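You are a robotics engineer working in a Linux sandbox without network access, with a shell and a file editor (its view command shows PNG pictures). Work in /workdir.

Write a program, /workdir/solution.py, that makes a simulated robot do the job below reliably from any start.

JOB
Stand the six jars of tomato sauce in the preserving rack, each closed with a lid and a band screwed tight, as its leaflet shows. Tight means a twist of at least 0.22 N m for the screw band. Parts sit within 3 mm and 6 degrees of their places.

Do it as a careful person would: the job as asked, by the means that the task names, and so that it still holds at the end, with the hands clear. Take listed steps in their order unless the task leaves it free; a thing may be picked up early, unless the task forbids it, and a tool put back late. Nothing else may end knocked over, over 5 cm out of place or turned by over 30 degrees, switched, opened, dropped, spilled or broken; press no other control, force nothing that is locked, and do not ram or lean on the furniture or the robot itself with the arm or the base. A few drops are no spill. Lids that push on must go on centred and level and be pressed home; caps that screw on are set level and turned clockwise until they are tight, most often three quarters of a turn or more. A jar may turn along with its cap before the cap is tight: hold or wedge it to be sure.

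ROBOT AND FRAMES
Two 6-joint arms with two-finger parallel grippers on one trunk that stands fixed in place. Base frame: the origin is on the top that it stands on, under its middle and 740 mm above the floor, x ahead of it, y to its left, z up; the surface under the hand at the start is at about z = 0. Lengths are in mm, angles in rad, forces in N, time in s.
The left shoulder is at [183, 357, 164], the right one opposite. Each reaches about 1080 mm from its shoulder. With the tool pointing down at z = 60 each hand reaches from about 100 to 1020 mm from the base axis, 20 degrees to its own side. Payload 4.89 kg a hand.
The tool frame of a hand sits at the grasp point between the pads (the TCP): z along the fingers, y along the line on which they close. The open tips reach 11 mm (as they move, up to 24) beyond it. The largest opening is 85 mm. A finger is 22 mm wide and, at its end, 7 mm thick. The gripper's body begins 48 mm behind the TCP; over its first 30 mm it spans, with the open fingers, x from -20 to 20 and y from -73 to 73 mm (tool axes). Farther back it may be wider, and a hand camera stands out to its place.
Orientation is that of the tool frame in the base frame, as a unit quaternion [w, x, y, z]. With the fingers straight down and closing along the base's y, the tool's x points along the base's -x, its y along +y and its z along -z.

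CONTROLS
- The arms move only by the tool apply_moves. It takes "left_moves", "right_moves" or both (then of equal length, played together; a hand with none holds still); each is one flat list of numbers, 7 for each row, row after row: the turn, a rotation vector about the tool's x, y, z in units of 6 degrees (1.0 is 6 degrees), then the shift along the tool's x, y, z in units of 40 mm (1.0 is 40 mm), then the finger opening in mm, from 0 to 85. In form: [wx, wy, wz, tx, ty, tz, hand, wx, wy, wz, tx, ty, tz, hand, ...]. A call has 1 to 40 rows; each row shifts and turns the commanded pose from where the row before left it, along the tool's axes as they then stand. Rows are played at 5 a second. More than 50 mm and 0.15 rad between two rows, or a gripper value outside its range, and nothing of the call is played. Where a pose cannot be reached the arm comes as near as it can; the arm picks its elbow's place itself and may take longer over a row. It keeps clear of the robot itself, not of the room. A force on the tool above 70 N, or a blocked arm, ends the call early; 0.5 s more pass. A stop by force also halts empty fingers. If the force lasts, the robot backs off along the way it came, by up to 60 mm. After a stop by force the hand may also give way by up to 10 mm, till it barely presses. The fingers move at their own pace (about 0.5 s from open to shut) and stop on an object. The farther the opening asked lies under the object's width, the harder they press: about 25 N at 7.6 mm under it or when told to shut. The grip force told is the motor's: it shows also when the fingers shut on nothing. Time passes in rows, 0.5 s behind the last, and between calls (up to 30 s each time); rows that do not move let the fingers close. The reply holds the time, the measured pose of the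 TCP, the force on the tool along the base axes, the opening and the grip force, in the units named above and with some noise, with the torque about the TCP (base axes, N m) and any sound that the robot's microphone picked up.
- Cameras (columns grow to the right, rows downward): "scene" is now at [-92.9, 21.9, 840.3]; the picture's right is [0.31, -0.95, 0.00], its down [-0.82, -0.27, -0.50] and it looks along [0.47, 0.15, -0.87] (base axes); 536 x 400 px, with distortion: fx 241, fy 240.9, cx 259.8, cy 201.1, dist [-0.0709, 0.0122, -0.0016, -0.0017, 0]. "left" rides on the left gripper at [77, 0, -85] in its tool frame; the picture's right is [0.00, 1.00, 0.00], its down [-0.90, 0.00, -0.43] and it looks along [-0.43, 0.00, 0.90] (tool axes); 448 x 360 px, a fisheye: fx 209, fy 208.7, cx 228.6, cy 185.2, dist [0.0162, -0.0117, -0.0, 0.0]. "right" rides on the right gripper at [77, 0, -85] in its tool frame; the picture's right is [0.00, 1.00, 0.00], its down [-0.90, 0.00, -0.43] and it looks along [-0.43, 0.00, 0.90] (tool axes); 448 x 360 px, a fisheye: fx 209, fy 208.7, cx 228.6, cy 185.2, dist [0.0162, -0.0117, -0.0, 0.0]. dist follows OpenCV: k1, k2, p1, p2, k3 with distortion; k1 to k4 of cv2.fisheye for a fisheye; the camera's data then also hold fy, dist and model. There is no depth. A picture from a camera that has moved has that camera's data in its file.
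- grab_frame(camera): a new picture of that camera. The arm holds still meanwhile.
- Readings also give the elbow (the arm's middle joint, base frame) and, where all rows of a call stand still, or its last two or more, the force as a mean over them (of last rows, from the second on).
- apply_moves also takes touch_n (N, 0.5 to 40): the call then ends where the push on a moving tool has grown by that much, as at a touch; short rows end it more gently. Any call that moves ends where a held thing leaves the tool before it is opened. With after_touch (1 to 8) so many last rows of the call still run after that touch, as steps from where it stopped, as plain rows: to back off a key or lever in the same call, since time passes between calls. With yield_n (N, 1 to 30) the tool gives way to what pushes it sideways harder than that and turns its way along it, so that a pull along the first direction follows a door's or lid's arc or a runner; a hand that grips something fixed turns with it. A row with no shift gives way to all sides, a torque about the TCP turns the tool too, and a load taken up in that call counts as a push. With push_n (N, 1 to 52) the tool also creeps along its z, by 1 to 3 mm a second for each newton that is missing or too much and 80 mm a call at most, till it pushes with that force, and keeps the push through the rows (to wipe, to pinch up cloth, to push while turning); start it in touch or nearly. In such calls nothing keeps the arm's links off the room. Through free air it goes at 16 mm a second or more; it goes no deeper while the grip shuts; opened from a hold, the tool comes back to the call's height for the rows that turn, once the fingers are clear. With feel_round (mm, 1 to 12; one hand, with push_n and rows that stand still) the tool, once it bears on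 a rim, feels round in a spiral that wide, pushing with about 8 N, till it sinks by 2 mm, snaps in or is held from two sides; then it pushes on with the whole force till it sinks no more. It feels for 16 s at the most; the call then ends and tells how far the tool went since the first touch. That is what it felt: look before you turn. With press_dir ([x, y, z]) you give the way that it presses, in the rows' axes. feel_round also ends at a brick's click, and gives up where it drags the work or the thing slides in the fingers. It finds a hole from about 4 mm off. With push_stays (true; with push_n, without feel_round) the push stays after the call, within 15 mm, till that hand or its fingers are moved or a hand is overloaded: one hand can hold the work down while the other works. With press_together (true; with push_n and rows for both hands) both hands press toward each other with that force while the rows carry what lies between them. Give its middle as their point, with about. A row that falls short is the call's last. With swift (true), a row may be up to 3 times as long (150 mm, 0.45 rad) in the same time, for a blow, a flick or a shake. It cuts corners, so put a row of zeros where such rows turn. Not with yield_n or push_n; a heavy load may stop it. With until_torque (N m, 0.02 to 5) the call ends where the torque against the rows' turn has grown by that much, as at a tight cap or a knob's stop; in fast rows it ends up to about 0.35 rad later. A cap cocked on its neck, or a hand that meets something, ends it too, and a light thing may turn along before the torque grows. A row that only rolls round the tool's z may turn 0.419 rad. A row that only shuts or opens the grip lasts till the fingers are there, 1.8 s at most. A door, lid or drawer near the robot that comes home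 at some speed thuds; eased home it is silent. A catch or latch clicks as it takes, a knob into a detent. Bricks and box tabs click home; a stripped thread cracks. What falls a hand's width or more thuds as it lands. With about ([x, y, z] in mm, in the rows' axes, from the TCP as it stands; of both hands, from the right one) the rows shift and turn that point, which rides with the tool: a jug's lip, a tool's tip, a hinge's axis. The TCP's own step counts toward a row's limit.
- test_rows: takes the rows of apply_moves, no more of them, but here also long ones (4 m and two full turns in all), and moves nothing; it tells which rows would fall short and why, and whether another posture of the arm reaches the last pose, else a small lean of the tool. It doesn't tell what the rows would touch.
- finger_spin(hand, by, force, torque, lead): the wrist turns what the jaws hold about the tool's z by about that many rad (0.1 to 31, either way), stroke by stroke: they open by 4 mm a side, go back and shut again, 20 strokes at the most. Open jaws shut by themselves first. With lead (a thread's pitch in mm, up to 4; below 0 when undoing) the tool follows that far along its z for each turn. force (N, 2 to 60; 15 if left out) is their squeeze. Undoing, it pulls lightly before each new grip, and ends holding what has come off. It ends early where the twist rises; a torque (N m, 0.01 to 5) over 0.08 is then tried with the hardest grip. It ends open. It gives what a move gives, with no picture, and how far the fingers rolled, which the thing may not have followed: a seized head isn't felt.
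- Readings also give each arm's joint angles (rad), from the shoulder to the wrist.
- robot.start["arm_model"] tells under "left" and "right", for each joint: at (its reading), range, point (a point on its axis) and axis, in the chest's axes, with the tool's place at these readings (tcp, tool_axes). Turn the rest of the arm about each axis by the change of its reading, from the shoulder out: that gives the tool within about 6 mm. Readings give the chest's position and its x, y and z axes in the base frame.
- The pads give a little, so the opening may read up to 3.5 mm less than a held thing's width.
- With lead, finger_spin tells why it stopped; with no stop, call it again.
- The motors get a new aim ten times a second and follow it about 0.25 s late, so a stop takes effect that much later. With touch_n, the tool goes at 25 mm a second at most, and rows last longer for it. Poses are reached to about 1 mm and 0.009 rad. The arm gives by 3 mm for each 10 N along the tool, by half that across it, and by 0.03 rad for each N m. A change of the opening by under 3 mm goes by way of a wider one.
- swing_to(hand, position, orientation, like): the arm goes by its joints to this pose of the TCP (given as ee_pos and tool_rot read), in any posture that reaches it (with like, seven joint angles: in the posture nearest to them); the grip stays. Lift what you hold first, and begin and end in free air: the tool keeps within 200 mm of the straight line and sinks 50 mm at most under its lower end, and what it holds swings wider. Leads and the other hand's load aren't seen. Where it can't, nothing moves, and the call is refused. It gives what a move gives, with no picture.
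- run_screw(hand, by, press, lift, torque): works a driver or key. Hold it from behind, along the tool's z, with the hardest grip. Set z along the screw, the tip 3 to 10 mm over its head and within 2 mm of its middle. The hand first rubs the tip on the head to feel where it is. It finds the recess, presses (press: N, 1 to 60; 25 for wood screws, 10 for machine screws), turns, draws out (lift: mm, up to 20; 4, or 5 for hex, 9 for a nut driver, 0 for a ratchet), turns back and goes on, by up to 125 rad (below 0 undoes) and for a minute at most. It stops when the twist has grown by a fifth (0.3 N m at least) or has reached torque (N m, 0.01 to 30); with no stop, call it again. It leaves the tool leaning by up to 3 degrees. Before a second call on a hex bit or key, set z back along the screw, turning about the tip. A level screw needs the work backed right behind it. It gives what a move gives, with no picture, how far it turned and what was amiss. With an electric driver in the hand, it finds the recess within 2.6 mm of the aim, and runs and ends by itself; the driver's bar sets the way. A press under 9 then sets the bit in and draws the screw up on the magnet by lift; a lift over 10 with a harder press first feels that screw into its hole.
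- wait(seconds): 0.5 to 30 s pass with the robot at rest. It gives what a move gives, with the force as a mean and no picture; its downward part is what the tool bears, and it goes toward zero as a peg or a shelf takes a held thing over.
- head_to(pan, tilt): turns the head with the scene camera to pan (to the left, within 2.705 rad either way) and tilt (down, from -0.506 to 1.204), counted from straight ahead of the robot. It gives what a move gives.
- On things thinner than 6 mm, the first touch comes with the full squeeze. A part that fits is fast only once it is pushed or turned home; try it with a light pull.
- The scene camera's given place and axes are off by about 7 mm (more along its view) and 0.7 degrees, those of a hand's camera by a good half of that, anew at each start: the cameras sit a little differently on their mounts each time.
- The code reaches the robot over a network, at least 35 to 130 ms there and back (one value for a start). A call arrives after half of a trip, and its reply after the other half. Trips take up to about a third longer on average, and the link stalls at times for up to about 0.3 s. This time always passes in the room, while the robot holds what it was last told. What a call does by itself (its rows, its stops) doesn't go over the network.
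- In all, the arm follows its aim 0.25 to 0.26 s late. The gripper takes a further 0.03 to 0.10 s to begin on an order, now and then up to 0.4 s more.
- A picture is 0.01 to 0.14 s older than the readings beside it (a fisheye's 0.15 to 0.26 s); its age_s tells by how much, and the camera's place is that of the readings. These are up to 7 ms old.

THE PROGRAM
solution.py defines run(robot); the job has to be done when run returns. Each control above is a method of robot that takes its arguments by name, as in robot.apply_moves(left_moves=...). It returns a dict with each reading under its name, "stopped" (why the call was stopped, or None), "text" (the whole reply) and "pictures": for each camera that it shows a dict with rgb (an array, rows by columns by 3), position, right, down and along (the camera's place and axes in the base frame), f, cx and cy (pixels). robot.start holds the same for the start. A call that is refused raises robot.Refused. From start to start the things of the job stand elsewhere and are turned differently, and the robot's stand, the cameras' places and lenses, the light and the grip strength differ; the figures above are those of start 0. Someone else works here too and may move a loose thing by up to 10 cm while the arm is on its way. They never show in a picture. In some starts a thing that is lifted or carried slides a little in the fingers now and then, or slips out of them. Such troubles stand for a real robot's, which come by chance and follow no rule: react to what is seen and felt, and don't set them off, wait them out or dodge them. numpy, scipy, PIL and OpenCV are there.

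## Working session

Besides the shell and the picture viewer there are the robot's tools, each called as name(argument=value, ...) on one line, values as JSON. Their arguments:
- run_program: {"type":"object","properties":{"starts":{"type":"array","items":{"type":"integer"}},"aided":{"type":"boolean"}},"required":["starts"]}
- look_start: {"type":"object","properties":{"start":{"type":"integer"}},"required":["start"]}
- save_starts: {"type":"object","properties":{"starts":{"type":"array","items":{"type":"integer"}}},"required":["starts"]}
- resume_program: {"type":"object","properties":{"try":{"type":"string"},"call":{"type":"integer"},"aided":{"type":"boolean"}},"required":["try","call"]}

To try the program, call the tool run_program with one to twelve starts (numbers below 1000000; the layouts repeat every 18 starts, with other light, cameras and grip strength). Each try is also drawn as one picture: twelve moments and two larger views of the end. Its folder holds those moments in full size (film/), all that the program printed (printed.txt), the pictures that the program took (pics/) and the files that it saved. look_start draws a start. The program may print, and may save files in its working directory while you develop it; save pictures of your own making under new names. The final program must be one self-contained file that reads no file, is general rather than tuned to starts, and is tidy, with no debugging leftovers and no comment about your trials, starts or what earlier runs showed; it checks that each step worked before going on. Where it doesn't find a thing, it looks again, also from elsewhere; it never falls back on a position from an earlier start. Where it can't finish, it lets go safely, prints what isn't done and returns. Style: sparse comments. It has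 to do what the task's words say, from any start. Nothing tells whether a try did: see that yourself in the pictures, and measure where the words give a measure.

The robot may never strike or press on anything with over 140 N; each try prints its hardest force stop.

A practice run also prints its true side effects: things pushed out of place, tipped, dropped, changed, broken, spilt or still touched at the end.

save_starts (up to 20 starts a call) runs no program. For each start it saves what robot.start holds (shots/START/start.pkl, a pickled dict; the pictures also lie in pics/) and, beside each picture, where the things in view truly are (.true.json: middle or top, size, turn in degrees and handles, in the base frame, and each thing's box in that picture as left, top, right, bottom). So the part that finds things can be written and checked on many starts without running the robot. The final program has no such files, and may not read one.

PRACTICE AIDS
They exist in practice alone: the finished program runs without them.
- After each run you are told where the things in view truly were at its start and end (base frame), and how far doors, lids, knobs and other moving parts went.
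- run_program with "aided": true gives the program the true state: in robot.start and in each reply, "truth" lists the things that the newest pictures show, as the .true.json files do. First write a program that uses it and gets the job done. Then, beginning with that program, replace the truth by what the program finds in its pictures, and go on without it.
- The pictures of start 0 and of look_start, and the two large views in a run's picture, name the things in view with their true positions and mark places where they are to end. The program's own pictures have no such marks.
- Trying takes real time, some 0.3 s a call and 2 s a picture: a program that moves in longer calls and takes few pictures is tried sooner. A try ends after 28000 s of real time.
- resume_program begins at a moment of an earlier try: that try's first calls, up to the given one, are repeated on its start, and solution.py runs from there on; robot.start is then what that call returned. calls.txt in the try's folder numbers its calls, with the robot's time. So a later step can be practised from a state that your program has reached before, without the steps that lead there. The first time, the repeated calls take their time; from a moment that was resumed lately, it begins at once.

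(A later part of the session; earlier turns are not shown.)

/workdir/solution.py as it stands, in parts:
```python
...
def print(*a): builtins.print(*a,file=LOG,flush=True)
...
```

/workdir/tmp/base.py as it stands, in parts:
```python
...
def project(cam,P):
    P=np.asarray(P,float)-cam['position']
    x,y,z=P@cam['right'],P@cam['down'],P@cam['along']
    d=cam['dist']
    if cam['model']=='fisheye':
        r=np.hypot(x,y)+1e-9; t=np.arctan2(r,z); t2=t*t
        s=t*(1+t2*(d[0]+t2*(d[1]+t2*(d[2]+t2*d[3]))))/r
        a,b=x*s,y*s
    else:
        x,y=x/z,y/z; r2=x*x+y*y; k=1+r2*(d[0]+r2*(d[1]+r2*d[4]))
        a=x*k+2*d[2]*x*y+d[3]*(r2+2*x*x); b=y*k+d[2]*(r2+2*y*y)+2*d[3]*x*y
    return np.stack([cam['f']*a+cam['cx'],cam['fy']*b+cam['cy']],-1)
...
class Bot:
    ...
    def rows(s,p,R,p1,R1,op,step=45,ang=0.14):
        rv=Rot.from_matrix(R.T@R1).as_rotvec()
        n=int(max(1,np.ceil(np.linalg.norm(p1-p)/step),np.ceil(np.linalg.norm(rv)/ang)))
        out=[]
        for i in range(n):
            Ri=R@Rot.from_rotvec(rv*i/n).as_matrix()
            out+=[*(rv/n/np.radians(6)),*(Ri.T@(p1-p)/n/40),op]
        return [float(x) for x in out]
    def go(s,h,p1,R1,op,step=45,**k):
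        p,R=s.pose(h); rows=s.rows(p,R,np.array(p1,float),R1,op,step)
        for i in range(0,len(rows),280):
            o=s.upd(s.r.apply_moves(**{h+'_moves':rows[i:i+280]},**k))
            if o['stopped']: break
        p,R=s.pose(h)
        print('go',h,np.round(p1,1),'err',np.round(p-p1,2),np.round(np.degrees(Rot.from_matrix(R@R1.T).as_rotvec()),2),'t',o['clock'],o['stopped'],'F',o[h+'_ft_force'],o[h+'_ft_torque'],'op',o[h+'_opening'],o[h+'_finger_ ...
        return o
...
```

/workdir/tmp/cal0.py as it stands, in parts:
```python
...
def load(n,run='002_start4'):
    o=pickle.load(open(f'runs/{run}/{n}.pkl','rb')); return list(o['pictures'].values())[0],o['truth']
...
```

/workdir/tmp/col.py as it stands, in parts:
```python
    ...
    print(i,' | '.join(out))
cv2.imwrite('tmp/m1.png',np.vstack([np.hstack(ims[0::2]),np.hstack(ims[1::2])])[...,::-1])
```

```bash
cd /workdir && cat > tmp/cc.py <<'E'
import sys,glob; sys.path.insert(0,'tmp')
from base import *
ims=[]
for f in sorted(glob.glob('runs/00[234]*/*.pkl')):
    o=pickle.load(open(f,'rb'))
    for c,p in o['pictures'].items():
        rgb=p['rgb'].astype(np.float32); L=np.log(rgb+6); a=L[...,1]-L[...,0]; b=L[...,2]-L[...,1]
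        m=(a<-0.18)&(a>-0.5)&(b<-0.25)&(b>-0.6)&(rgb[...,0]>60)
        print(f[5:8],f.split('/')[-1],c,np.round(p['position']),round(m.mean(),2),np.median(rgb[m],0),np.round([np.median(a[m]),np.median(b[m])],3),np.round([a[m].std(),b[m].std()],3))
        if '003' in f and c!='scene': ims.append(cv2.putText(p['rgb'].copy(),f.split('/')[-1],(5,20),0,.6,(255,255,0),1))
ims=ims[:12]
cv2.imwrite('tmp/m1.png',np.vstack([np.hstack(ims[i:i+4]) for i in range(0,12,4)])[...,::-1])
E
python3 tmp/cc.py
```

```text
002 a1.pkl left [415.  90. 307.] 0.43 [164. 110.  68.] [-0.427 -0.479] [0.066 0.113]
002 a10.pkl left [268. 255. 184.] 0.54 [171. 107.  63.] [-0.448 -0.508] [0.044 0.074]
002 a11.pkl left [313. 256. 184.] 0.54 [161. 101.  60.] [-0.448 -0.511] [0.048 0.078]
002 a12.pkl left [264. 510. 130.] 0.6 [117.  73.  42.] [-0.459 -0.516] [0.046 0.085]
002 a2.pkl left [469. 211. 243.] 0.33 [125.  86.  58.] [-0.348 -0.306] [0.075 0.124]
002 a3.pkl left [480.  91. 240.] 0.34 [123.  87.  61.] [-0.332 -0.292] [0.069 0.111]
002 a4.pkl left [490. -38. 243.] 0.45 [148. 103.  66.] [-0.35  -0.312] [0.069 0.117]
002 a5.pkl left [401. -38. 167.] 0.54 [152.  98.  57.] [-0.443 -0.505] [0.066 0.115]
002 a5b.pkl left [393.  92. 166.] 0.5 [157. 101.  60.] [-0.438 -0.496] [0.064 0.111]
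002 a6.pkl left [243.  81. 235.] 0.49 [174. 110.  64.] [-0.445 -0.511] [0.046 0.081]
002 a7.pkl left [196.  81. 219.] 0.48 [146.  91.  52.] [-0.453 -0.521] [0.043 0.078]
002 a8.pkl left [232. -74. 123.] 0.48 [139.  86.  50.] [-0.449 -0.511] [0.034 0.065]
002 a9.pkl left [264. -74. 134.] 0.52 [141.  87.  50.] [-0.45  -0.514] [0.033 0.065]
003 b1.pkl left [264. 510. 109.] 0.54 [101.  62.  35.] [-0.463 -0.524] [0.04  0.079]
003 b2.pkl right [ 330. -100.  271.] 0.15 [138. 100.  63.] [-0.298 -0.427] [0.037 0.053]
003 b3.pkl right [331. -42. 151.] 0.04 [104.  76.  49.] [-0.295 -0.405] [0.05  0.067]
003 g0.pkl right [ 330. -149.  351.] 0.12 [133.  96.  60.] [-0.3   -0.431] [0.036 0.052]
003 g1.pkl right [ 330. -149.  351.] 0.12 [131.  95.  60.] [-0.3   -0.432] [0.036 0.051]
003 g2.pkl right [ 330. -149.  351.] 0.12 [120.  87.  54.] [-0.302 -0.435] [0.035 0.05 ]
003 g3.pkl right [ 330. -149.  351.] 0.12 [133.  96.  60.] [-0.3  -0.43] [0.036 0.052]
003 j0.pkl left [268. 256. 144.] 0.39 [135.  84.  48.] [-0.454 -0.511] [0.044 0.072]
003 j1.pkl left [270. 256. 144.] 0.43 [151.  95.  55.] [-0.453 -0.508] [0.044 0.072]
003 j2.pkl right [ 330. -100.  262.] 0.15 [131.  95.  59.] [-0.299 -0.43 ] [0.036 0.054]
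003 j3.pkl right [331. -50. 160.] 0.07 [111.  79.  50.] [-0.305 -0.422] [0.042 0.061]
003 l0.pkl left [343. -91. 114.] 0.57 [151.  94.  54.] [-0.452 -0.514] [0.04  0.073]
003 l1.pkl left [343. -91. 113.] 0.58 [163. 102.  59.] [-0.45  -0.511] [0.039 0.071]
003 l2.pkl right [ 331. -101.  270.] 0.15 [141. 103.  65.] [-0.297 -0.427] [0.038 0.054]
003 l3.pkl right [332. -50. 170.] 0.07 [113.  84.  55.] [-0.295 -0.405] [0.049 0.065]
004 band.pkl left [281.  44. 212.] 0.45 [168. 105.  62.] [-0.444 -0.505] [0.041 0.074]
004 jar4.pkl left [153. 162. 204.] 0.58 [171. 107.  62.] [-0.441 -0.502] [0.041 0.066]
004 jar5.pkl left [139.  18. 205.] 0.6 [183. 116.  68.] [-0.439 -0.5  ] [0.039 0.068]
004 jarin4.pkl left [154. 164. 274.] 0.53 [161. 101.  58.] [-0.442 -0.504] [0.042 0.071]
004 jarin5.pkl left [141.  18. 274.] 0.57 [166. 105.  61.] [-0.441 -0.504] [0.042 0.079]
004 lid4.pkl left [150. 164. 202.] 0.57 [166. 104.  60.] [-0.442 -0.503] [0.038 0.066]
004 lid5.pkl left [142.  18. 208.] 0.59 [178. 112.  65.] [-0.44  -0.503] [0.036 0.068]
004 lidon4.pkl left [154. 164. 268.] 0.54 [167. 105.  60.] [-0.441 -0.503] [0.041 0.07 ]
004 lidon5.pkl left [142.  18. 268.] 0.58 [172. 109.  63.] [-0.44  -0.504] [0.041 0.077]
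```

View /workdir/tmp/m1.png

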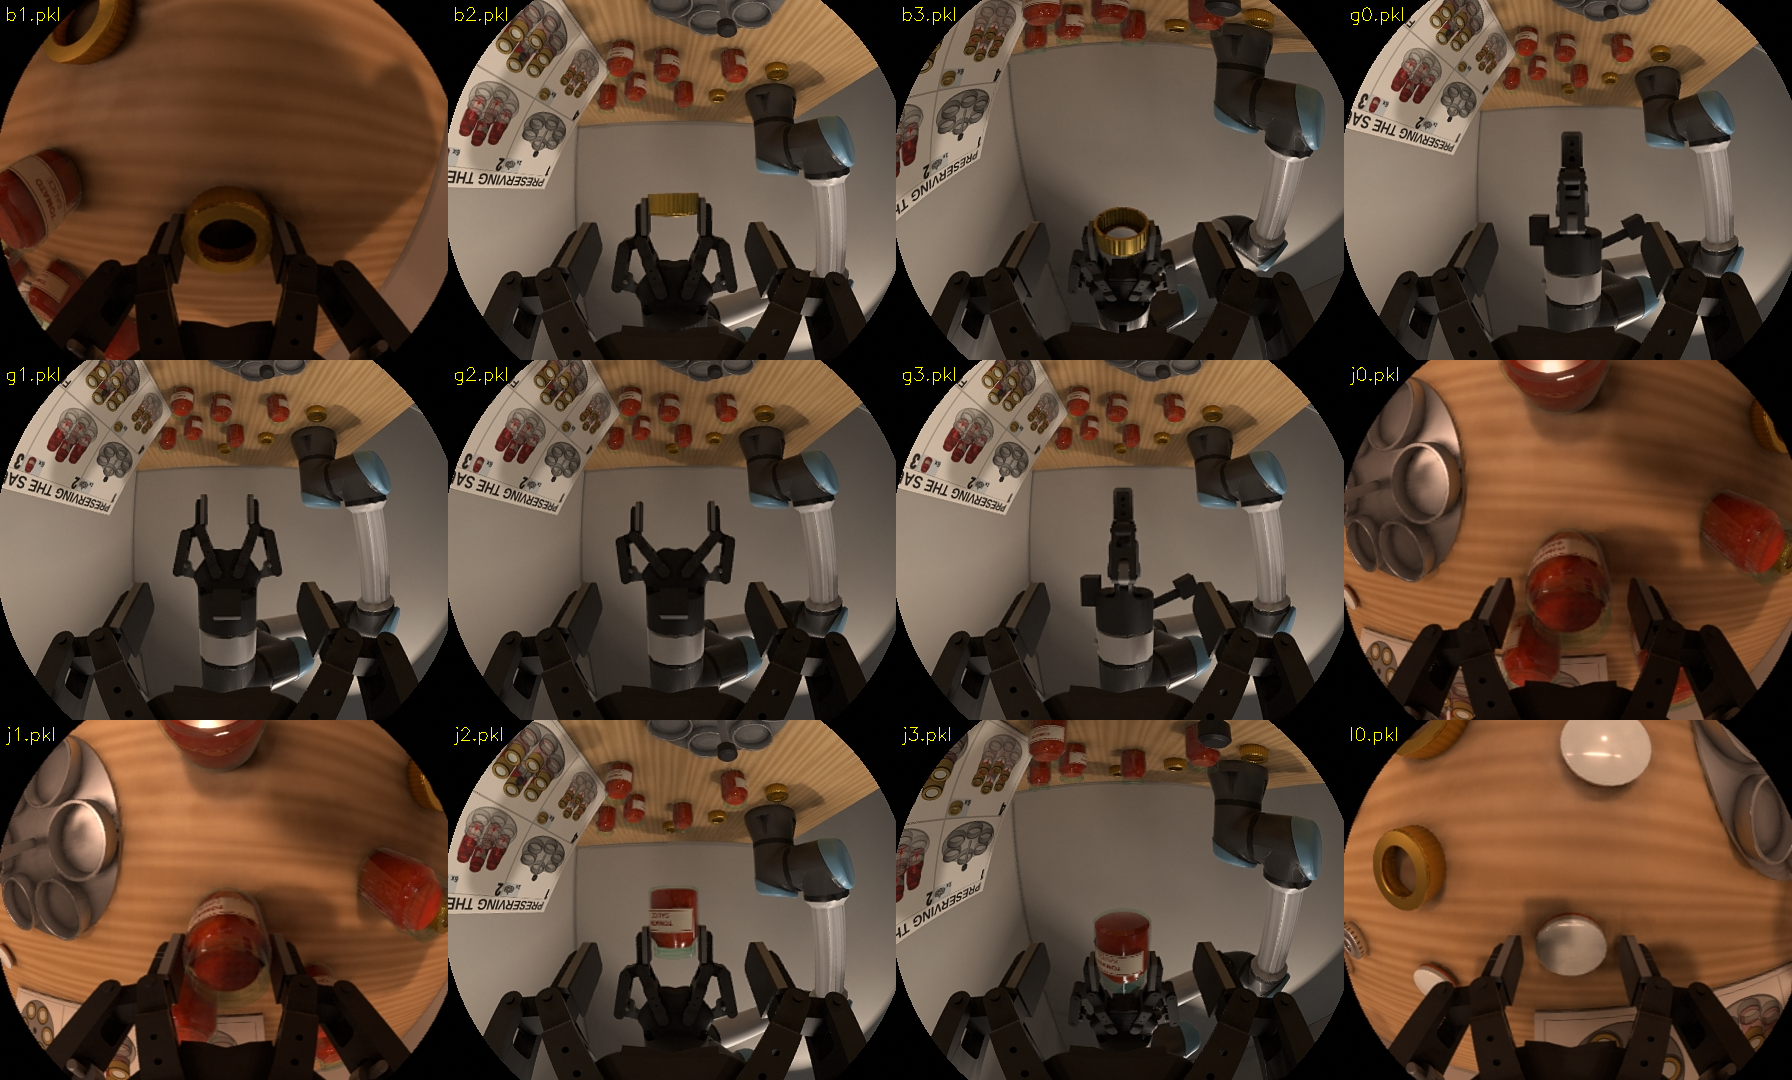

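```bash
mkdir -p /workdir/src && cd /workdir && cat > tmp/wall.py <<'E'
import sys,glob,json; sys.path.insert(0,'tmp')
from base import *
def chroma(rgb,off=4):
    L=np.log(rgb.astype(np.float32)+off); return np.stack([L[...,1]-L[...,0],L[...,2]-L[...,1]],-1)
def warp(p,img,X,Y,z=0,border=0):
    P=np.stack([X,Y,0*X+z],-1).reshape(-1,3); uv=project(p,P)
    d=P-p['position']; bad=(d@p['along'])<0.55*np.linalg.norm(d,axis=1); uv[bad]=-9
    uv=uv.reshape(X.shape+(2,)).astype(np.float32)
    return cv2.remap(img,uv[...,0],uv[...,1],cv2.INTER_LINEAR,borderValue=border)
ims=[]
for i in range(18):
    s=pickle.load(open(f'shots/{i}/start.pkl','rb')); p=s['pictures']['scene']
    X,Y=np.meshgrid(np.arange(0,480,10.),np.arange(-300,500,10.),indexing='ij')
    rgb=cv2.GaussianBlur(p['rgb'].astype(np.float32),(0,0),0.8)
    w=warp(p,rgb,X,Y).reshape(-1,3); w=w[w.max(1)>50]; c=chroma(w,0.01)
    c=c[c.sum(1)<np.percentile(c.sum(1),35)]; m=np.median(c,0)
    call=chroma(w,0.01)
    for _ in range(5): m=call[np.linalg.norm(call-m,axis=1)<0.1].mean(0)
    d=chroma(rgb,0.01)-m
    wood=(np.linalg.norm(d,axis=-1)<0.12)&(rgb[...,0]>30)
    X,Y=np.meshgrid(np.arange(900,-200,-5.),np.arange(1300,-1000,-5.),indexing='ij')
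    W=warp(p,wood.astype(np.float32),X,Y)>0.5
    W2=cv2.morphologyEx(W.astype(np.uint8),cv2.MORPH_OPEN,np.ones((7,7),np.uint8))
    im=warp(p,p['rgb'],X,Y); im[W2>0]=im[W2>0]//2+np.array([0,100,0],np.uint8)
    cols=np.where(W2.sum(0)>=10)[0]; rows=np.where(W2.sum(1)>=20)[0]
    # neutral reference: lids
    T=json.load(open(f'shots/{i}/pics/000_scene.true.json'))['things']
    L=[d[tuple(np.round(project(p,[t['centre'][:2]+[15]])[0][::-1]).astype(int))] for t in T if 'lid' in t['name'] and 'box' in t]
    print(i,np.round(m,2),'left',Y[0,cols[0]],'back',X[rows[0],0],'front',X[rows[-1],0],'lid',np.round(np.median(L,0),2))
    ims.append(im)
cv2.imwrite('tmp/m1.png',np.vstack([np.hstack(ims[i:i+3]) for i in range(0,18,3)])[...,::-1])
E
python3 tmp/wall.py
```

```text
0 [-0.33 -0.47] left 825.0 back 780.0 front -85.0 lid [0.24 0.32]
1 [-0.28 -0.43] left 820.0 back 780.0 front -80.0 lid [0.25 0.32]
2 [-0.26 -0.43] left 550.0 back 795.0 front -80.0 lid [0.21 0.29]
3 [-0.33 -0.5 ] left 630.0 back 760.0 front -130.0 lid [0.17 0.26]
4 [-0.31 -0.43] left 675.0 back 725.0 front -125.0 lid [0.25 0.34]
5 [-0.39 -0.52] left 1030.0 back 780.0 front -75.0 lid [0.25 0.34]
6 [-0.28 -0.43] left 530.0 back 780.0 front -85.0 lid [0.25 0.33]
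7 [-0.28 -0.44] left 735.0 back 800.0 front -75.0 lid [0.25 0.33]
8 [-0.3  -0.43] left 735.0 back 795.0 front -75.0 lid [0.26 0.34]
9 [-0.3  -0.42] left 660.0 back 795.0 front -80.0 lid [0.24 0.33]
10 [-0.31 -0.43] left 650.0 back 800.0 front -75.0 lid [0.24 0.33]
11 [-0.28 -0.45] left 655.0 back 800.0 front -70.0 lid [0.25 0.34]
12 [-0.32 -0.42] left 640.0 back 790.0 front -80.0 lid [0.26 0.34]
13 [-0.24 -0.38] left 835.0 back 805.0 front -70.0 lid [0.24 0.32]
14 [-0.29 -0.45] left 715.0 back 740.0 front -115.0 lid [0.25 0.34]
15 [-0.29 -0.44] left 660.0 back 815.0 front -75.0 lid [0.24 0.34]
16 [-0.26 -0.39] left 545.0 back 825.0 front -65.0 lid [0.07 0.14]
17 [-0.27 -0.39] left 680.0 back 715.0 front -135.0 lid [0.24 0.32]
```

View /workdir/tmp/m1.png

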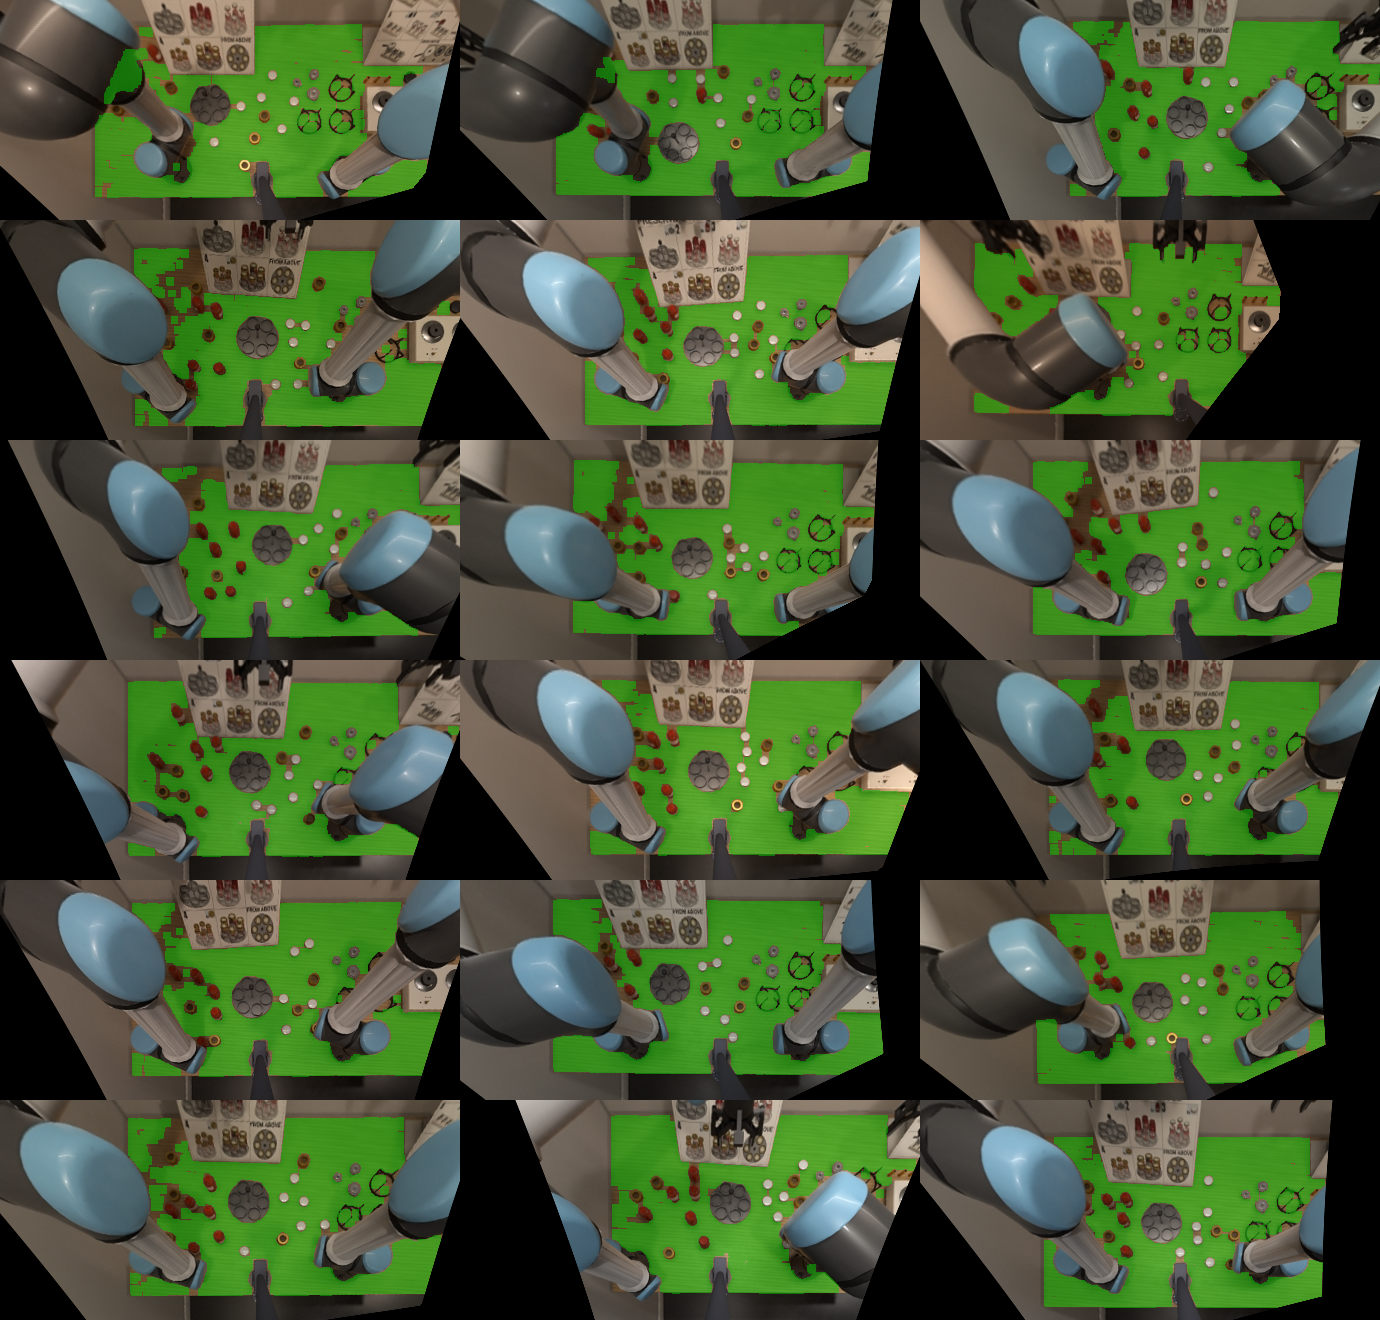

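```bash
cd /workdir && head -12 runs/004_start4/calls.txt; cat runs/004_start4/pics/$(ls runs/004_start4/pics | grep json | tail -1); ls runs/004_start4/pics | tr '\n' ' '; df -h /workdir | tail -1; cat runs/002_start4/printed.txt | grep -i -E "short|reach" | cut -c1-600 | head
```

```text
1 2.0 s apply_moves
2 3.1 s apply_moves
3 4.1 s apply_moves
4 5.2 s apply_moves
5 7.1 s apply_moves
6 8.0 s apply_moves
7 8.1 s grab_frame
8 8.8 s apply_moves
9 10.8 s apply_moves
10 12.0 s apply_moves
11 13.2 s apply_moves
12 13.2 s grab_frame
{"position": [280.6, 43.7, 211.9], "right": [-0.7107, -0.7034, 0.0107], "down": [-0.6302, 0.6435, 0.4344], "along": [-0.3125, 0.302, -0.9006], "f": 209.0, "cx": 228.6, "cy": 185.2, "fy": 208.7, "dist": [0.0162, -0.0117, -0.0, 0.0], "model": "fisheye", "age_s": 0.178}000_left.json 000_left.png 000_right.json 000_right.png 000_scene.json 000_scene.png 008_left.json 008_left.png 014_left.json 014_left.png 022_left.json 022_left.png 028_left.json 028_left.png 037_left.json 037_left.png 045_left.json 045_left.png 053_left.json 053_left.png 061_left.json 061_left.png 070_left.json 070_left.png /dev/vda        252G  1.5G   80G   2% /
```

```bash
cd /workdir && cat > src/a_head.py <<'E'
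"""Stands six jars in the preserving rack, lays a lid on each and screws a band down tight on it."""
from dataclasses import dataclass
from itertools import product

import cv2
import numpy as np
from scipy import ndimage, optimize, sparse
from scipy.spatial.transform import Rotation


class Trouble(Exception):
    """A step did not work out."""


def wrap(angle, period=2 * np.pi):
    return (angle + period / 2) % period - period / 2


def unit(angle):
    return np.stack([np.cos(angle), np.sin(angle)], -1)


def apart(a, b):
    return np.linalg.norm(np.asarray(a)[..., :2] - np.asarray(b)[..., :2], axis=-1)

E
cat > src/c_arm.py <<'E'

# ---------------------------------------------------------------- arms and room
# A pose is (x, y, z, yaw, pitch). At yaw 0 the hand's camera is on the side toward -x;
# a pitch leans the fingers about their closing line.

SHOULDER_Z, UPPER_ARM, FOREARM, SIDESTEP, WRIST_LINK, HAND_LENGTH = 164., 425., 392., 134., 100., 242.
MOST_SPIN = 2.95
MARGIN = 14.
UP = np.array([0., 0., 1.])


def frames(poses):
    poses = np.asarray(poses, float)
    c, s, cp, sp = np.cos(poses[..., 3]), np.sin(poses[..., 3]), np.cos(poses[..., 4]), np.sin(poses[..., 4])
    return np.stack([np.stack([-c * cp, -s * cp, sp], -1), np.stack([-s, c, 0 * c], -1),
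                     np.stack([-c * sp, -s * sp, -cp], -1)], -1)


def raised(pose, by):
    return pose + np.array([0, 0, by, 0, 0])


def line(a, b, step=45., turn=0.14):
    count = max(np.linalg.norm(b[:3] - a[:3]) / step, np.linalg.norm(b[3:] - a[3:]) / turn, 1)
    return np.linspace(a, b, int(np.ceil(count - 1e-6)) + 1)


def hand_balls(opening):
    half = opening / 2
    balls = [(0, 0, -200, 42), (0, 0, -160, 42), (0, 0, -120, 45), (0, 0, -88, 38), (-42, 0, -85, 18),
             (50, 0, -103, 14), (81, 0, -93, 22)]
    for side in (-1, 1):
        balls += [(5, side * (half + 4), 13, 6), (-5, side * (half + 4), 13, 6), (0, side * (half + 6), -3, 11),
                  (0, side * (half + 17), -28, 17), (0, side * (half / 2 + 30), -62, 22), (0, side * 16, -66, 22)]
    return np.array(balls, float)


class Arm:
    def __init__(self, name, base):
        self.name, self.base, self.side = name, np.array([base[0], base[1], 0.]), np.sign(base[1])
        self.pose = self.aim = None
        self.opening = 85.
        self.load = np.zeros((0, 4))

    def bearing(self, wrist):
        away = wrist[..., :2] - self.base[:2]
        out = np.sqrt(np.maximum((away ** 2).sum(-1) - SIDESTEP ** 2, 1.))
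        return np.arctan2(away[..., 1], away[..., 0]) + self.side * np.arctan2(SIDESTEP, out), out

    def unwound(self, poses):
        """The same poses with the yaw on the turn that the wrist can reach."""
        poses = np.array(poses, float)
        bearing, _ = self.bearing(poses[..., :3] - HAND_LENGTH * frames(poses)[..., 2])
        poses[..., 3] = bearing + wrap(poses[..., 3] - bearing)
        return poses

    def parked(self, bearing):
        ahead, inward = unit(bearing), unit(bearing - self.side * np.pi / 2)
        return np.array([*(self.base[:2] + 300 * ahead + SIDESTEP * inward), 680, bearing, 0])

    def body(self, poses, opening=None, load=None):
        """Balls (x, y, z, radius) round the links and round the hand, and which poses the joints allow."""
        axes = frames(poses)
        fingers = axes[..., 2]
        wrist = poses[:, :3] - HAND_LENGTH * fingers
        bearing, out = self.bearing(wrist)
        ahead = np.column_stack([unit(bearing), 0 * bearing])
        inward = self.side * np.cross(ahead, UP)
        link = np.cross(np.cross(ahead, UP), fingers)
        link /= np.linalg.norm(link, axis=1, keepdims=True)
        reach = out - WRIST_LINK * (link * ahead).sum(1)
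        rise = wrist[:, 2] - WRIST_LINK * link[:, 2] - SHOULDER_Z
        span = np.hypot(reach, rise)
        lean = np.arctan2(reach, rise) - np.arccos(np.clip(
            (UPPER_ARM ** 2 + span ** 2 - FOREARM ** 2) / (2 * UPPER_ARM * span), -1, 1))
        spin = np.arctan2((axes[..., 1] * link).sum(1), -(axes[..., 0] * link).sum(1))
        allowed = ((span > 135) & (span < 805) & (out > 60) & (np.abs(spin) < MOST_SPIN)
                   & (np.abs(bearing) < 2.3) & (np.abs(poses[:, 3] - bearing) < np.pi + .3))

        shoulder = self.base + SHOULDER_Z * UP + 0 * ahead
        elbow = shoulder + UPPER_ARM * (np.sin(lean)[:, None] * ahead + np.cos(lean)[:, None] * UP)
        bend = wrist - WRIST_LINK * link - SIDESTEP * inward
        links = [(shoulder + z * UP, 0, r) for z, r in ((-140, 72), (-70, 62), (15, 66))]
        links += [(shoulder, 85, 62), (shoulder, 160, 66)]
        links += [(shoulder + (elbow - shoulder) * t, 138, 52) for t in np.linspace(.15, .85, 6)]
        links += [(elbow, 160, 66), (elbow, 85, 60), (elbow, 10, 62)]
        links += [(elbow + (bend - elbow) * t, 7, 45) for t in np.linspace(.17, .85, 5)]
        links += [(bend, 0, 52), (bend, 65, 42), (bend - 10 * link, SIDESTEP, 52), (wrist, 0, 54)]
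        links = np.stack([np.column_stack([at + aside * inward, np.full(len(at), r)]) for at, aside, r in links], 1)

        balls = np.vstack([hand_balls(self.opening if opening is None else opening),
                           self.load if load is None else load])
        centres = poses[:, None, :3] + balls[:, :3] @ axes.transpose(0, 2, 1)
        hand = np.concatenate([centres, np.broadcast_to(balls[:, 3:], centres.shape[:2] + (1,))], -1)
        return links, hand, allowed


def gap(a, b):
    between = np.linalg.norm(a[..., :, None, :3] - b[..., None, :, :3], axis=-1)
    return (between - a[..., :, None, 3] - b[..., None, :, 3]).min((-1, -2))


class Room:
    CELL = 10.
    X, Y = np.arange(-150., 900., CELL), np.arange(-900., 1300., CELL)
    POLE = np.array([[0, 0, 60, 25], [0, 0, 32, 900], [35, 0, 30, 130], [70, 0, 25, 130]], float)

    def __init__(self):
        self.left_wall = self.back_wall = 0.
        self.set_heights(np.full((len(self.X), len(self.Y)), 240.))

    def set_heights(self, heights):
        self.heights = heights
        free = (np.arange(40) * self.CELL)[None, None] >= heights[..., None]
        self.distance = (ndimage.distance_transform_edt(free) - .5) * self.CELL

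    def clearance(self, balls, posts):
        """Least room round each set of balls; posts are upright cylinders (x, y, radius, top)."""
        centre, radius = balls[..., :3], balls[..., 3]
        cell = (centre - [self.X[0], self.Y[0], 0]) / self.CELL
        room = ndimage.map_coordinates(self.distance, np.moveaxis(cell, -1, 0), order=1, mode='nearest')
        room = np.minimum(room, np.minimum(self.left_wall - centre[..., 1], self.back_wall - centre[..., 0]))
        posts = np.vstack([self.POLE, *posts])
        beside = np.maximum(apart(centre[..., None, :], posts) - posts[:, 2], 0)
        above = np.maximum(centre[..., 2:] - posts[:, 3], 0)
        return (np.minimum(room, np.hypot(beside, above).min(-1)) - radius).min(-1)


def find_route(start, goal, stops, clearance, toll):
    """The cheapest chain of straight, clear moves from start to goal by way of any of the stops."""
    nodes = np.vstack([start, goal, stops])
    room = clearance(nodes)
    keep = np.r_[True, True, room[2:] > MARGIN]
    nodes, need = nodes[keep], np.minimum(room[keep] - 1.5, MARGIN)
    if room[1] < 0:
        return None
    steps = nodes[:, None] - nodes[None]
    cost = np.hypot(np.linalg.norm(steps[..., :3], axis=-1), 250 * np.linalg.norm(steps[..., 3:], axis=-1)) + 40
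    cost *= 1 + toll * np.maximum(nodes[:, None, 2], nodes[None, :, 2]) - toll * nodes[:2, 2].min()
    cost = np.maximum(cost, 1)
    clear = set()
    for _ in range(600):
        before = sparse.csgraph.dijkstra(cost, indices=0, return_predecessors=True)[1]
        if before[1] < 0:
            return None
        chain = [1]
        while chain[0]:
            chain.insert(0, before[chain[0]])
        for a, b in zip(chain, chain[1:]):
            if (a, b) not in clear:
                poses = line(nodes[a], nodes[b], 18, .12)
                way = np.linalg.norm(poses[:, None, :3] - nodes[[a, b], :3], axis=-1)
                if (clearance(poses) < np.minimum((need[[a, b]] + .08 * way).min(1), MARGIN)).any():
                    cost[a, b] = cost[b, a] = 0
                    break
                clear.add((a, b))
        else:
            return nodes[chain]
    return None

E
cat > tmp/tk.py <<'E'
import pickle,sys
exec(open('src/a_head.py').read()+open('src/c_arm.py').read())
for i in (0,2,5,7):
    s=pickle.load(open(f'shots/{i}/start.pkl','rb'))
    for h in('left','right'):
        a=Arm(h,s['arm_model'][h]['point'][0])
        p=np.array([[*s[h+'_ee_pos'],0,0]])
        L,H,ok=a.body(p)
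        print(h,np.round(L[0,12],0),np.round(L[0,13],0),s[h+'_elbow'],np.round(a.bearing(p[:,:3])[0],3),s[h+'_joint angles'][0],ok, gap(H,L[:,:19]))
        L,H,ok=a.body(a.parked(0.)[None]); print('park',np.round(L[0,12]),ok,gap(H,L[:,:19]))
E
python3 tmp/tk.py
```

```text
left [103. 318. 583.  60.] [ 36. 352. 583.  62.] [32.8, 352.0, 583.1] [1.097] -1.098 [ True] [122.07046233]
park [ 53. 335. 589.  60.] [ True] [91.6824639]
right [  79. -310.  583.   60.] [ 117. -374.  583.   62.] [120.7, -375.4, 581.9] [0.537] 0.538 [ True] [119.10985337]
park [  53. -335.  589.   60.] [ True] [91.6824639]
left [171. 248. 546.  60.] [211. 311. 546.  62.] [211.9, 313.7, 543.1] [-0.57] 0.571 [ True] [120.13851839]
park [ 53. 335. 589.  60.] [ True] [91.6824639]
right [ -16. -221.  541.   60.] [ -70. -273.  541.   62.] [-73.0, -274.7, 540.9] [-0.797] -0.796 [ True] [119.99733177]
park [  53. -335.  589.   60.] [ True] [91.6824639]
left [-22. 256. 557.  60.] [-66. 317. 557.  62.] [-68.2, 320.9, 557.1] [0.624] -0.625 [ True] [120.42776667]
park [ 53. 335. 589.  60.] [ True] [91.6824639]
right [  43. -323.  586.   60.] [  91. -381.  586.   62.] [96.0, -380.7, 586.5] [0.701] 0.702 [ True] [120.96327205]
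park [  53. -335.  589.   60.] [ True] [91.6824639]
left [ 33. 338. 589.  60.] [ 43. 412. 589.  62.] [46.5, 415.7, 591.7] [-0.132] 0.133 [ True] [120.23666601]
park [ 53. 335. 589.  60.] [ True] [91.6824639]
right [  47. -336.  589.   60.] [  59. -410.  589.   62.] [58.9, -414.3, 588.6] [0.168] 0.169 [ True] [119.41121853]
park [  53. -335.  589.   60.] [ True] [91.6824639]
```

```bash
cd /workdir && cat > src/b_view.py <<'E'

# ---------------------------------------------------------------- pictures

class View:
    """A picture with its camera; mount is the camera's turn and shift from where it is said to be."""

    def __init__(self, shot, mount):
        self.rgb, self.mount = shot['rgb'], mount
        self.position = np.array(shot['position'], float)
        self.axes = np.array([shot['right'], shot['down'], shot['along']], float).T
        self.focal = np.array([shot['f'], shot.get('fy', shot['f'])])
        self.centre = np.array([shot['cx'], shot['cy']])
        self.dist, self.fisheye = np.array(shot['dist'], float), shot['model'] == 'fisheye'

    def place(self):
        return self.position + self.axes @ self.mount[3:], self.axes @ cv2.Rodrigues(self.mount[:3])[0]

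    def project(self, points):
        position, axes = self.place()
        x, y, z = np.moveaxis((points - position) @ axes, -1, 0)
        k, off = self.dist, np.hypot(x, y) + 1e-9
        angle = np.arctan2(off, z)
        if self.fisheye:
            t = angle ** 2
            scale = angle * (1 + t * (k[0] + t * (k[1] + t * (k[2] + t * k[3])))) / off
            u, v = x * scale, y * scale
        else:
            x, y = x / z, y / z
            t = x * x + y * y
            scale = 1 + t * (k[0] + t * (k[1] + t * k[4]))
            u = x * scale + 2 * k[2] * x * y + k[3] * (t + 2 * x * x)
            v = y * scale + 2 * k[3] * x * y + k[2] * (t + 2 * y * y)
        return np.where((angle < 1.3)[..., None], np.stack([u, v], -1) * self.focal + self.centre, -99.)

    def on_level(self, pixels, z):
        flat = ((np.asarray(pixels, float) - self.centre) / self.focal).reshape(-1, 1, 2)
        flat = (cv2.fisheye if self.fisheye else cv2).undistortPoints(flat, np.eye(3), self.dist).reshape(-1, 2)
        position, axes = self.place()
        rays = np.column_stack([flat, np.ones(len(flat))]) @ axes.T
        return position + rays * ((z - position[2]) / np.minimum(rays[:, 2:], -1e-3))


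def sample(image, pixels):
    """The image's values at these pixels, zero outside it."""
    flat = pixels.reshape(-1, pixels.shape[-2], 2).astype(np.float32)
    return cv2.remap(image, flat, None, cv2.INTER_LINEAR).reshape(pixels.shape[:-1] + image.shape[2:])

E
cat > src/d_drive.py <<'E'

class Driver:
    """Moves the arms and keeps track of what they were told and where they are."""

    def __init__(self, robot):
        self.robot, self.reading = robot, dict(robot.start)
        self.arms = [Arm(name, robot.start['arm_model'][name]['point'][0]) for name in ('left', 'right')]
        for arm in self.arms:
            self.catch_up(arm)

    def other(self, arm):
        return self.arms[arm is self.arms[0]]

    def read(self, arm, what):
        return np.array(self.reading[f'{arm.name}_{what}'], float)

    def measured(self, arm):
        return self.read(arm, 'ee_pos'), Rotation.from_quat(np.roll(self.read(arm, 'tool_rot'), -1)).as_matrix()

    def catch_up(self, arm):
        arm.aim = position, axes = self.measured(arm)
        yaw, pitch = np.arctan2(-axes[0, 1], axes[1, 1]), np.arctan2(axes[2, 0], -axes[2, 2])
        arm.pose = arm.unwound([*position, yaw, pitch])

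    def rows(self, arm, poses, opening):
        (position, axes), rows = arm.aim, []
        for pose, turned in zip(poses, frames(poses)):
            turn = Rotation.from_matrix(axes.T @ turned).as_rotvec() / np.radians(6)
            rows += [*turn, *(axes.T @ (pose[:3] - position) / 40), opening]
            position, axes = pose[:3], turned
        return [float(value) for value in rows]

    def play(self, arm, poses, opening=None, **options):
        """Runs through the poses, one a row; returns why it stopped early, if it did."""
        if opening is not None:
            arm.opening = opening
        for first in range(0, len(poses), 40):
            part = np.array(poses[first:first + 40])
            reply = self.robot.apply_moves(**{f'{arm.name}_moves': self.rows(arm, part, arm.opening)}, **options)
            self.reading.update(reply)
            arm.pose, arm.aim = part[-1], (part[-1, :3], frames(part[-1]))
            stopped = reply['stopped'] or next((key for key in reply if 'out of reach' in key), None)
            if stopped:
                self.catch_up(arm)
                return stopped
        return None

    def follow(self, arm, corners, step=45., opening=None):
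        """Goes in straight lines from corner to corner and comes to rest."""
        poses = [arm.pose]
        for corner in corners:
            poses += list(line(poses[-1], corner, step)[1:])
        poses = [(poses[0] + poses[1]) / 2, *poses[1:-1], (poses[-2] + 2 * poses[-1]) / 3, poses[-1]]
        return self.play(arm, poses, opening)

    def reachable(self, arm, corners):
        poses = np.vstack([line(a, b, 150, 1.) [1:] for a, b in zip([arm.pose, *corners], corners)])
        reply = self.robot.test_rows(**{f'{arm.name}_moves': self.rows(arm, poses[:40], arm.opening)})
        return not any('fall short' in key for key in reply)

E
cat > src/x_survey.py <<'E'
import pickle,builtins,time
LOG=open('log.txt','w')
def log(*a): builtins.print(*a,file=LOG,flush=True)
def chroma(rgb):
    L=np.log(rgb+.5); return np.stack([L[...,1]-L[...,0],L[...,2]-L[...,1]],-1)
def run(robot):
    D=Driver(robot); room=Room(); rng=np.random.default_rng(0); meta=[]
    def shot(c,tag):
        o=robot.grab_frame(camera=c); p=dict(o['pictures'][c]); p['png']=cv2.imencode('.png',p.pop('rgb'))[1].tobytes()
        meta.append(dict(tag=tag,cam=c,shot=p,truth=o.get('truth'),reading={k:v for k,v in D.reading.items() if k not in('pictures','truth','text','arm_model')}))
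        return View(o['pictures'][c],np.zeros(6))
    v=View(robot.start['pictures']['scene'],np.zeros(6))
    G=np.stack([*np.meshgrid(room.X,room.Y,indexing='ij'),np.zeros((len(room.X),len(room.Y)))],-1)
    rgb=cv2.GaussianBlur(v.rgb.astype(np.float32),(0,0),.8); w=sample(rgb,v.project(G))
    c=chroma(w); mid=(G[...,0]>0)&(G[...,0]<480)&(abs(G[...,1]-100)<400)&(w[...,0]>50); cc=c[mid]
    m=np.median(cc[cc.sum(1)<np.percentile(cc.sum(1),35)],0)
    for _ in range(5): m=cc[np.linalg.norm(cc-m,axis=1)<.1].mean(0)
    W=ndimage.binary_opening((np.linalg.norm(c-m,axis=-1)<.14)&(w[...,0]>30),np.ones((3,3)))
    room.left_wall=room.Y[W.sum(0)>=5].max()+10; room.back_wall=room.X[W.sum(1)>=10].max()+10
    log('walls',room.left_wall,room.back_wall)
    def clear(arm):
        o=D.other(arm); L,H,_=o.body(o.pose[None]); OB=np.concatenate([L,H],1)
        def f(poses):
            L,H,ok=arm.body(poses); B=np.concatenate([L[:,5:],H],1)
            r=np.minimum(np.minimum(room.clearance(B,[]),gap(B,OB)),gap(H,L[:,:19]))
            return np.where(ok,r,-99)
        return f
    def go(arm,goal):
        goal=arm.unwound(goal); t=time.time()
        k=rng.random((120,1)); stops=arm.pose*(1-k)+goal*k+rng.normal(0,1,(120,5))*[110,110,90,.4,0]
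        path=find_route(arm.pose,goal,stops,clear(arm),0)
        if path is None: log('no route',arm.name,np.round(goal,2),clear(arm)(np.array([arm.pose,goal]))); return False
        ok=D.reachable(arm,list(path[1:])); t=time.time()-t
        if not ok: log('unreachable',np.round(path,2)); return False
        s=D.follow(arm,path[1:]); p,R=D.measured(arm)
        log('go',arm.name,np.round(goal,2),len(path),'err',np.round(p-goal[:3],1),np.round(np.degrees(Rotation.from_matrix(R@frames(goal).T).as_rotvec()),2),s,'plan %.2f'%t,D.reading['clock'],D.reading[arm.name+'_joint angles'])
        return not s
    L,R=D.arms
    room.set_heights(np.full(room.heights.shape,220.))
    go(R,R.parked(-.2))
    y=room.left_wall
    for x,yy,z,yaw in((560,y-230,340,-1.0),(330,y-240,340,1.2),(520,y-560,340,1.3),(290,y-520,340,-1.4)):
        if go(L,[x,yy,z,yaw,.3]): shot('left','survey')
    shot('left','again')
    go(L,L.parked(0.)); shot('left','park'); shot('right','park')
    for pan in(-.6,1.0,.2):
        D.reading.update(robot.head_to(pan=pan,tilt=1.15)); shot('scene','survey')
    for x,yy,z,yaw in((540,y-800,340,1.0),(300,y-700,340,-.9),(330,max(y-1000,-400),340,1.3)):
        if go(R,[x,yy,z,yaw,.3]): shot('right','survey')
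    # probe the controller's own self-clearance
    room.set_heights(np.zeros(room.heights.shape)); f=clear(R); out=[]
    for i in range(40):
        a=rng.uniform(-1.2,2.0); r=rng.uniform(110,240); pit=rng.choice([0,0,.25,.45])
        pose=R.unwound([*(R.base[:2]+r*unit(a)),rng.choice([33,62,100]),a-.7+(rng.uniform(-2.8,2.8) if pit==0 else rng.uniform(-.3,1.)),pit])
        far=pose.copy(); far[:2]=R.base[:2]+330*unit(a); far=R.unwound(far); hi=raised(far,200)
        ps=np.vstack([line(p,q,150,1.)[1:] for p,q in zip([R.pose,hi,far],[hi,far,pose])])
        o=robot.test_rows(right_moves=D.rows(R,ps,70.)); R.opening=70.
        Lk,H,ok=R.body(pose[None]); out.append((round(r),pit,bool(ok[0]),round(float(gap(H,Lk[:,:19])[0])),round(float(room.clearance(H,[])[0])),len(ps),o['text'][:260]))
    for o in sorted(out,key=lambda o:o[3]): log(o)
    pickle.dump(meta,open('meta.pkl','wb'))
E
cat src/a_head.py src/b_view.py src/c_arm.py src/d_drive.py src/x_survey.py > solution.py; python3 -c "import solution"
```

```text
(no output)
```

run_program(starts=[2,5], aided=true)

```text
start 2: the program ran to its end; ended at 11 s after 49 calls; force stops 0; side effects: none; picture: runs/010_start2/film.png
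truly, at the start (base frame, mm): preserving rack middle [310.0, -51.0, 52.0], turned 12.0 degrees; sauce jar middle [272.0, 111.0, 35.0], turned -92.0 degrees; jar lid middle [475.0, -142.0, 8.0], turned 25.0 degrees; sauce jar middle [433.0, 140.0, 35.0], turned 2.0 degrees; jar lid middle [64.0, -153.0, 8.0], turned 156.0 degrees; sauce jar middle [522.0, 325.0, 35.0], turned -176.0 degrees; jar lid middle [346.0, -256.0, 8.0], turned 79.0 degrees; sauce jar middle [317.0, 202.0, 35.0], turned 1.0 degrees; jar lid middle [291.0, -423.0, 8.0], turned -107.0 degrees; sauce jar middle [126.0, 152.0, 35.0], turned -26.0 degrees; jar lid middle [231.0, -220.0, 8.0], turned 51.0 degrees; sauce jar middle [495.0, -57.0, 35.0], turned 2.0 degrees; jar lid middle [475.0, -278.0, 8.0], turned -145.0 degrees; screw band middle [223.0, 302.0, 11.0], turned -57.0 degrees; screw band middle [432.0, 383.0, 11.0], turned 9.0 degrees; screw band middle [465.0, 226.0, 11.0], turned 30.0 degrees
truly, at the end (base frame, mm): preserving rack middle [310.0, -51.0, 52.0], turned 12.0 degrees; sauce jar middle [272.0, 111.0, 35.0], turned -92.0 degrees; jar lid middle [475.0, -142.0, 8.0], turned 25.0 degrees; sauce jar middle [433.0, 140.0, 35.0], turned 2.0 degrees; jar lid middle [64.0, -153.0, 8.0], turned 156.0 degrees; sauce jar middle [522.0, 325.0, 35.0], turned -176.0 degrees; jar lid middle [346.0, -256.0, 8.0], turned 79.0 degrees; sauce jar middle [317.0, 202.0, 35.0], turned 1.0 degrees; jar lid middle [291.0, -423.0, 8.0], turned -107.0 degrees; sauce jar middle [126.0, 152.0, 35.0], turned -26.0 degrees; jar lid middle [231.0, -220.0, 8.0], turned 51.0 degrees; sauce jar middle [495.0, -57.0, 35.0], turned 2.0 degrees; jar lid middle [475.0, -278.0, 8.0], turned -145.0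 degrees; screw band middle [223.0, 302.0, 11.0], turned -57.0 degrees; screw band middle [432.0, 383.0, 11.0], turned 9.0 degrees; screw band middle [465.0, 226.0, 11.0], turned 30.0 degrees

start 5: the program ran to its end; ended at 10 s after 49 calls; force stops 0; side effects: none; picture: runs/010_start5/film.png
truly, at the start (base frame, mm): preserving rack middle [376.0, 443.0, 52.0], turned -86.0 degrees; sauce jar middle [188.0, 532.0, 35.0], turned -80.0 degrees; jar lid middle [78.0, 253.0, 8.0], turned 29.0 degrees; sauce jar middle [298.0, 625.0, 35.0], turned -125.0 degrees; jar lid middle [317.0, 295.0, 8.0], turned -97.0 degrees; sauce jar middle [545.0, 742.0, 35.0], turned 115.0 degrees; jar lid middle [433.0, 215.0, 8.0], turned -7.0 degrees; sauce jar middle [130.0, 710.0, 35.0], turned -162.0 degrees; jar lid middle [261.0, 220.0, 8.0], turned -106.0 degrees; sauce jar middle [259.0, 789.0, 35.0], turned -164.0 degrees; jar lid middle [269.0, 107.0, 8.0], turned 137.0 degrees; sauce jar middle [394.0, 599.0, 35.0], turned -168.0 degrees; jar lid middle [112.0, 85.0, 8.0], turned -2.0 degrees; screw band middle [264.0, 892.0, 11.0], turned 57.0 degrees; screw band middle [390.0, 921.0, 11.0], turned 104.0 degrees; screw band middle [475.0, 829.0, 11.0], turned -161.0 degrees
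truly, at the end (base frame, mm): preserving rack middle [376.0, 443.0, 52.0], turned -86.0 degrees; sauce jar middle [188.0, 532.0, 35.0], turned -80.0 degrees; jar lid middle [78.0, 253.0, 8.0], turned 29.0 degrees; sauce jar middle [298.0, 625.0, 35.0], turned -125.0 degrees; jar lid middle [317.0, 295.0, 8.0], turned -97.0 degrees; sauce jar middle [545.0, 742.0, 35.0], turned 115.0 degrees; jar lid middle [433.0, 215.0, 8.0], turned -7.0 degrees; sauce jar middle [130.0, 710.0, 35.0], turned -162.0 degrees; jar lid middle [261.0, 220.0, 8.0], turned -106.0 degrees; sauce jar middle [259.0, 789.0, 35.0], turned -164.0 degrees; jar lid middle [269.0, 107.0, 8.0], turned 137.0 degrees; sauce jar middle [394.0, 599.0, 35.0], turned -168.0 degrees; jar lid middle [112.0, 85.0, 8.0], turned -2.0 degrees; screw band middle [264.0, 892.0, 11.0], turned 57.0 degrees; screw band middle [390.0, 921.0, 11.0], turned 104.0 degrees; screw band middle [475.0, 829.0, 11.0], turned -161.0 degrees
```

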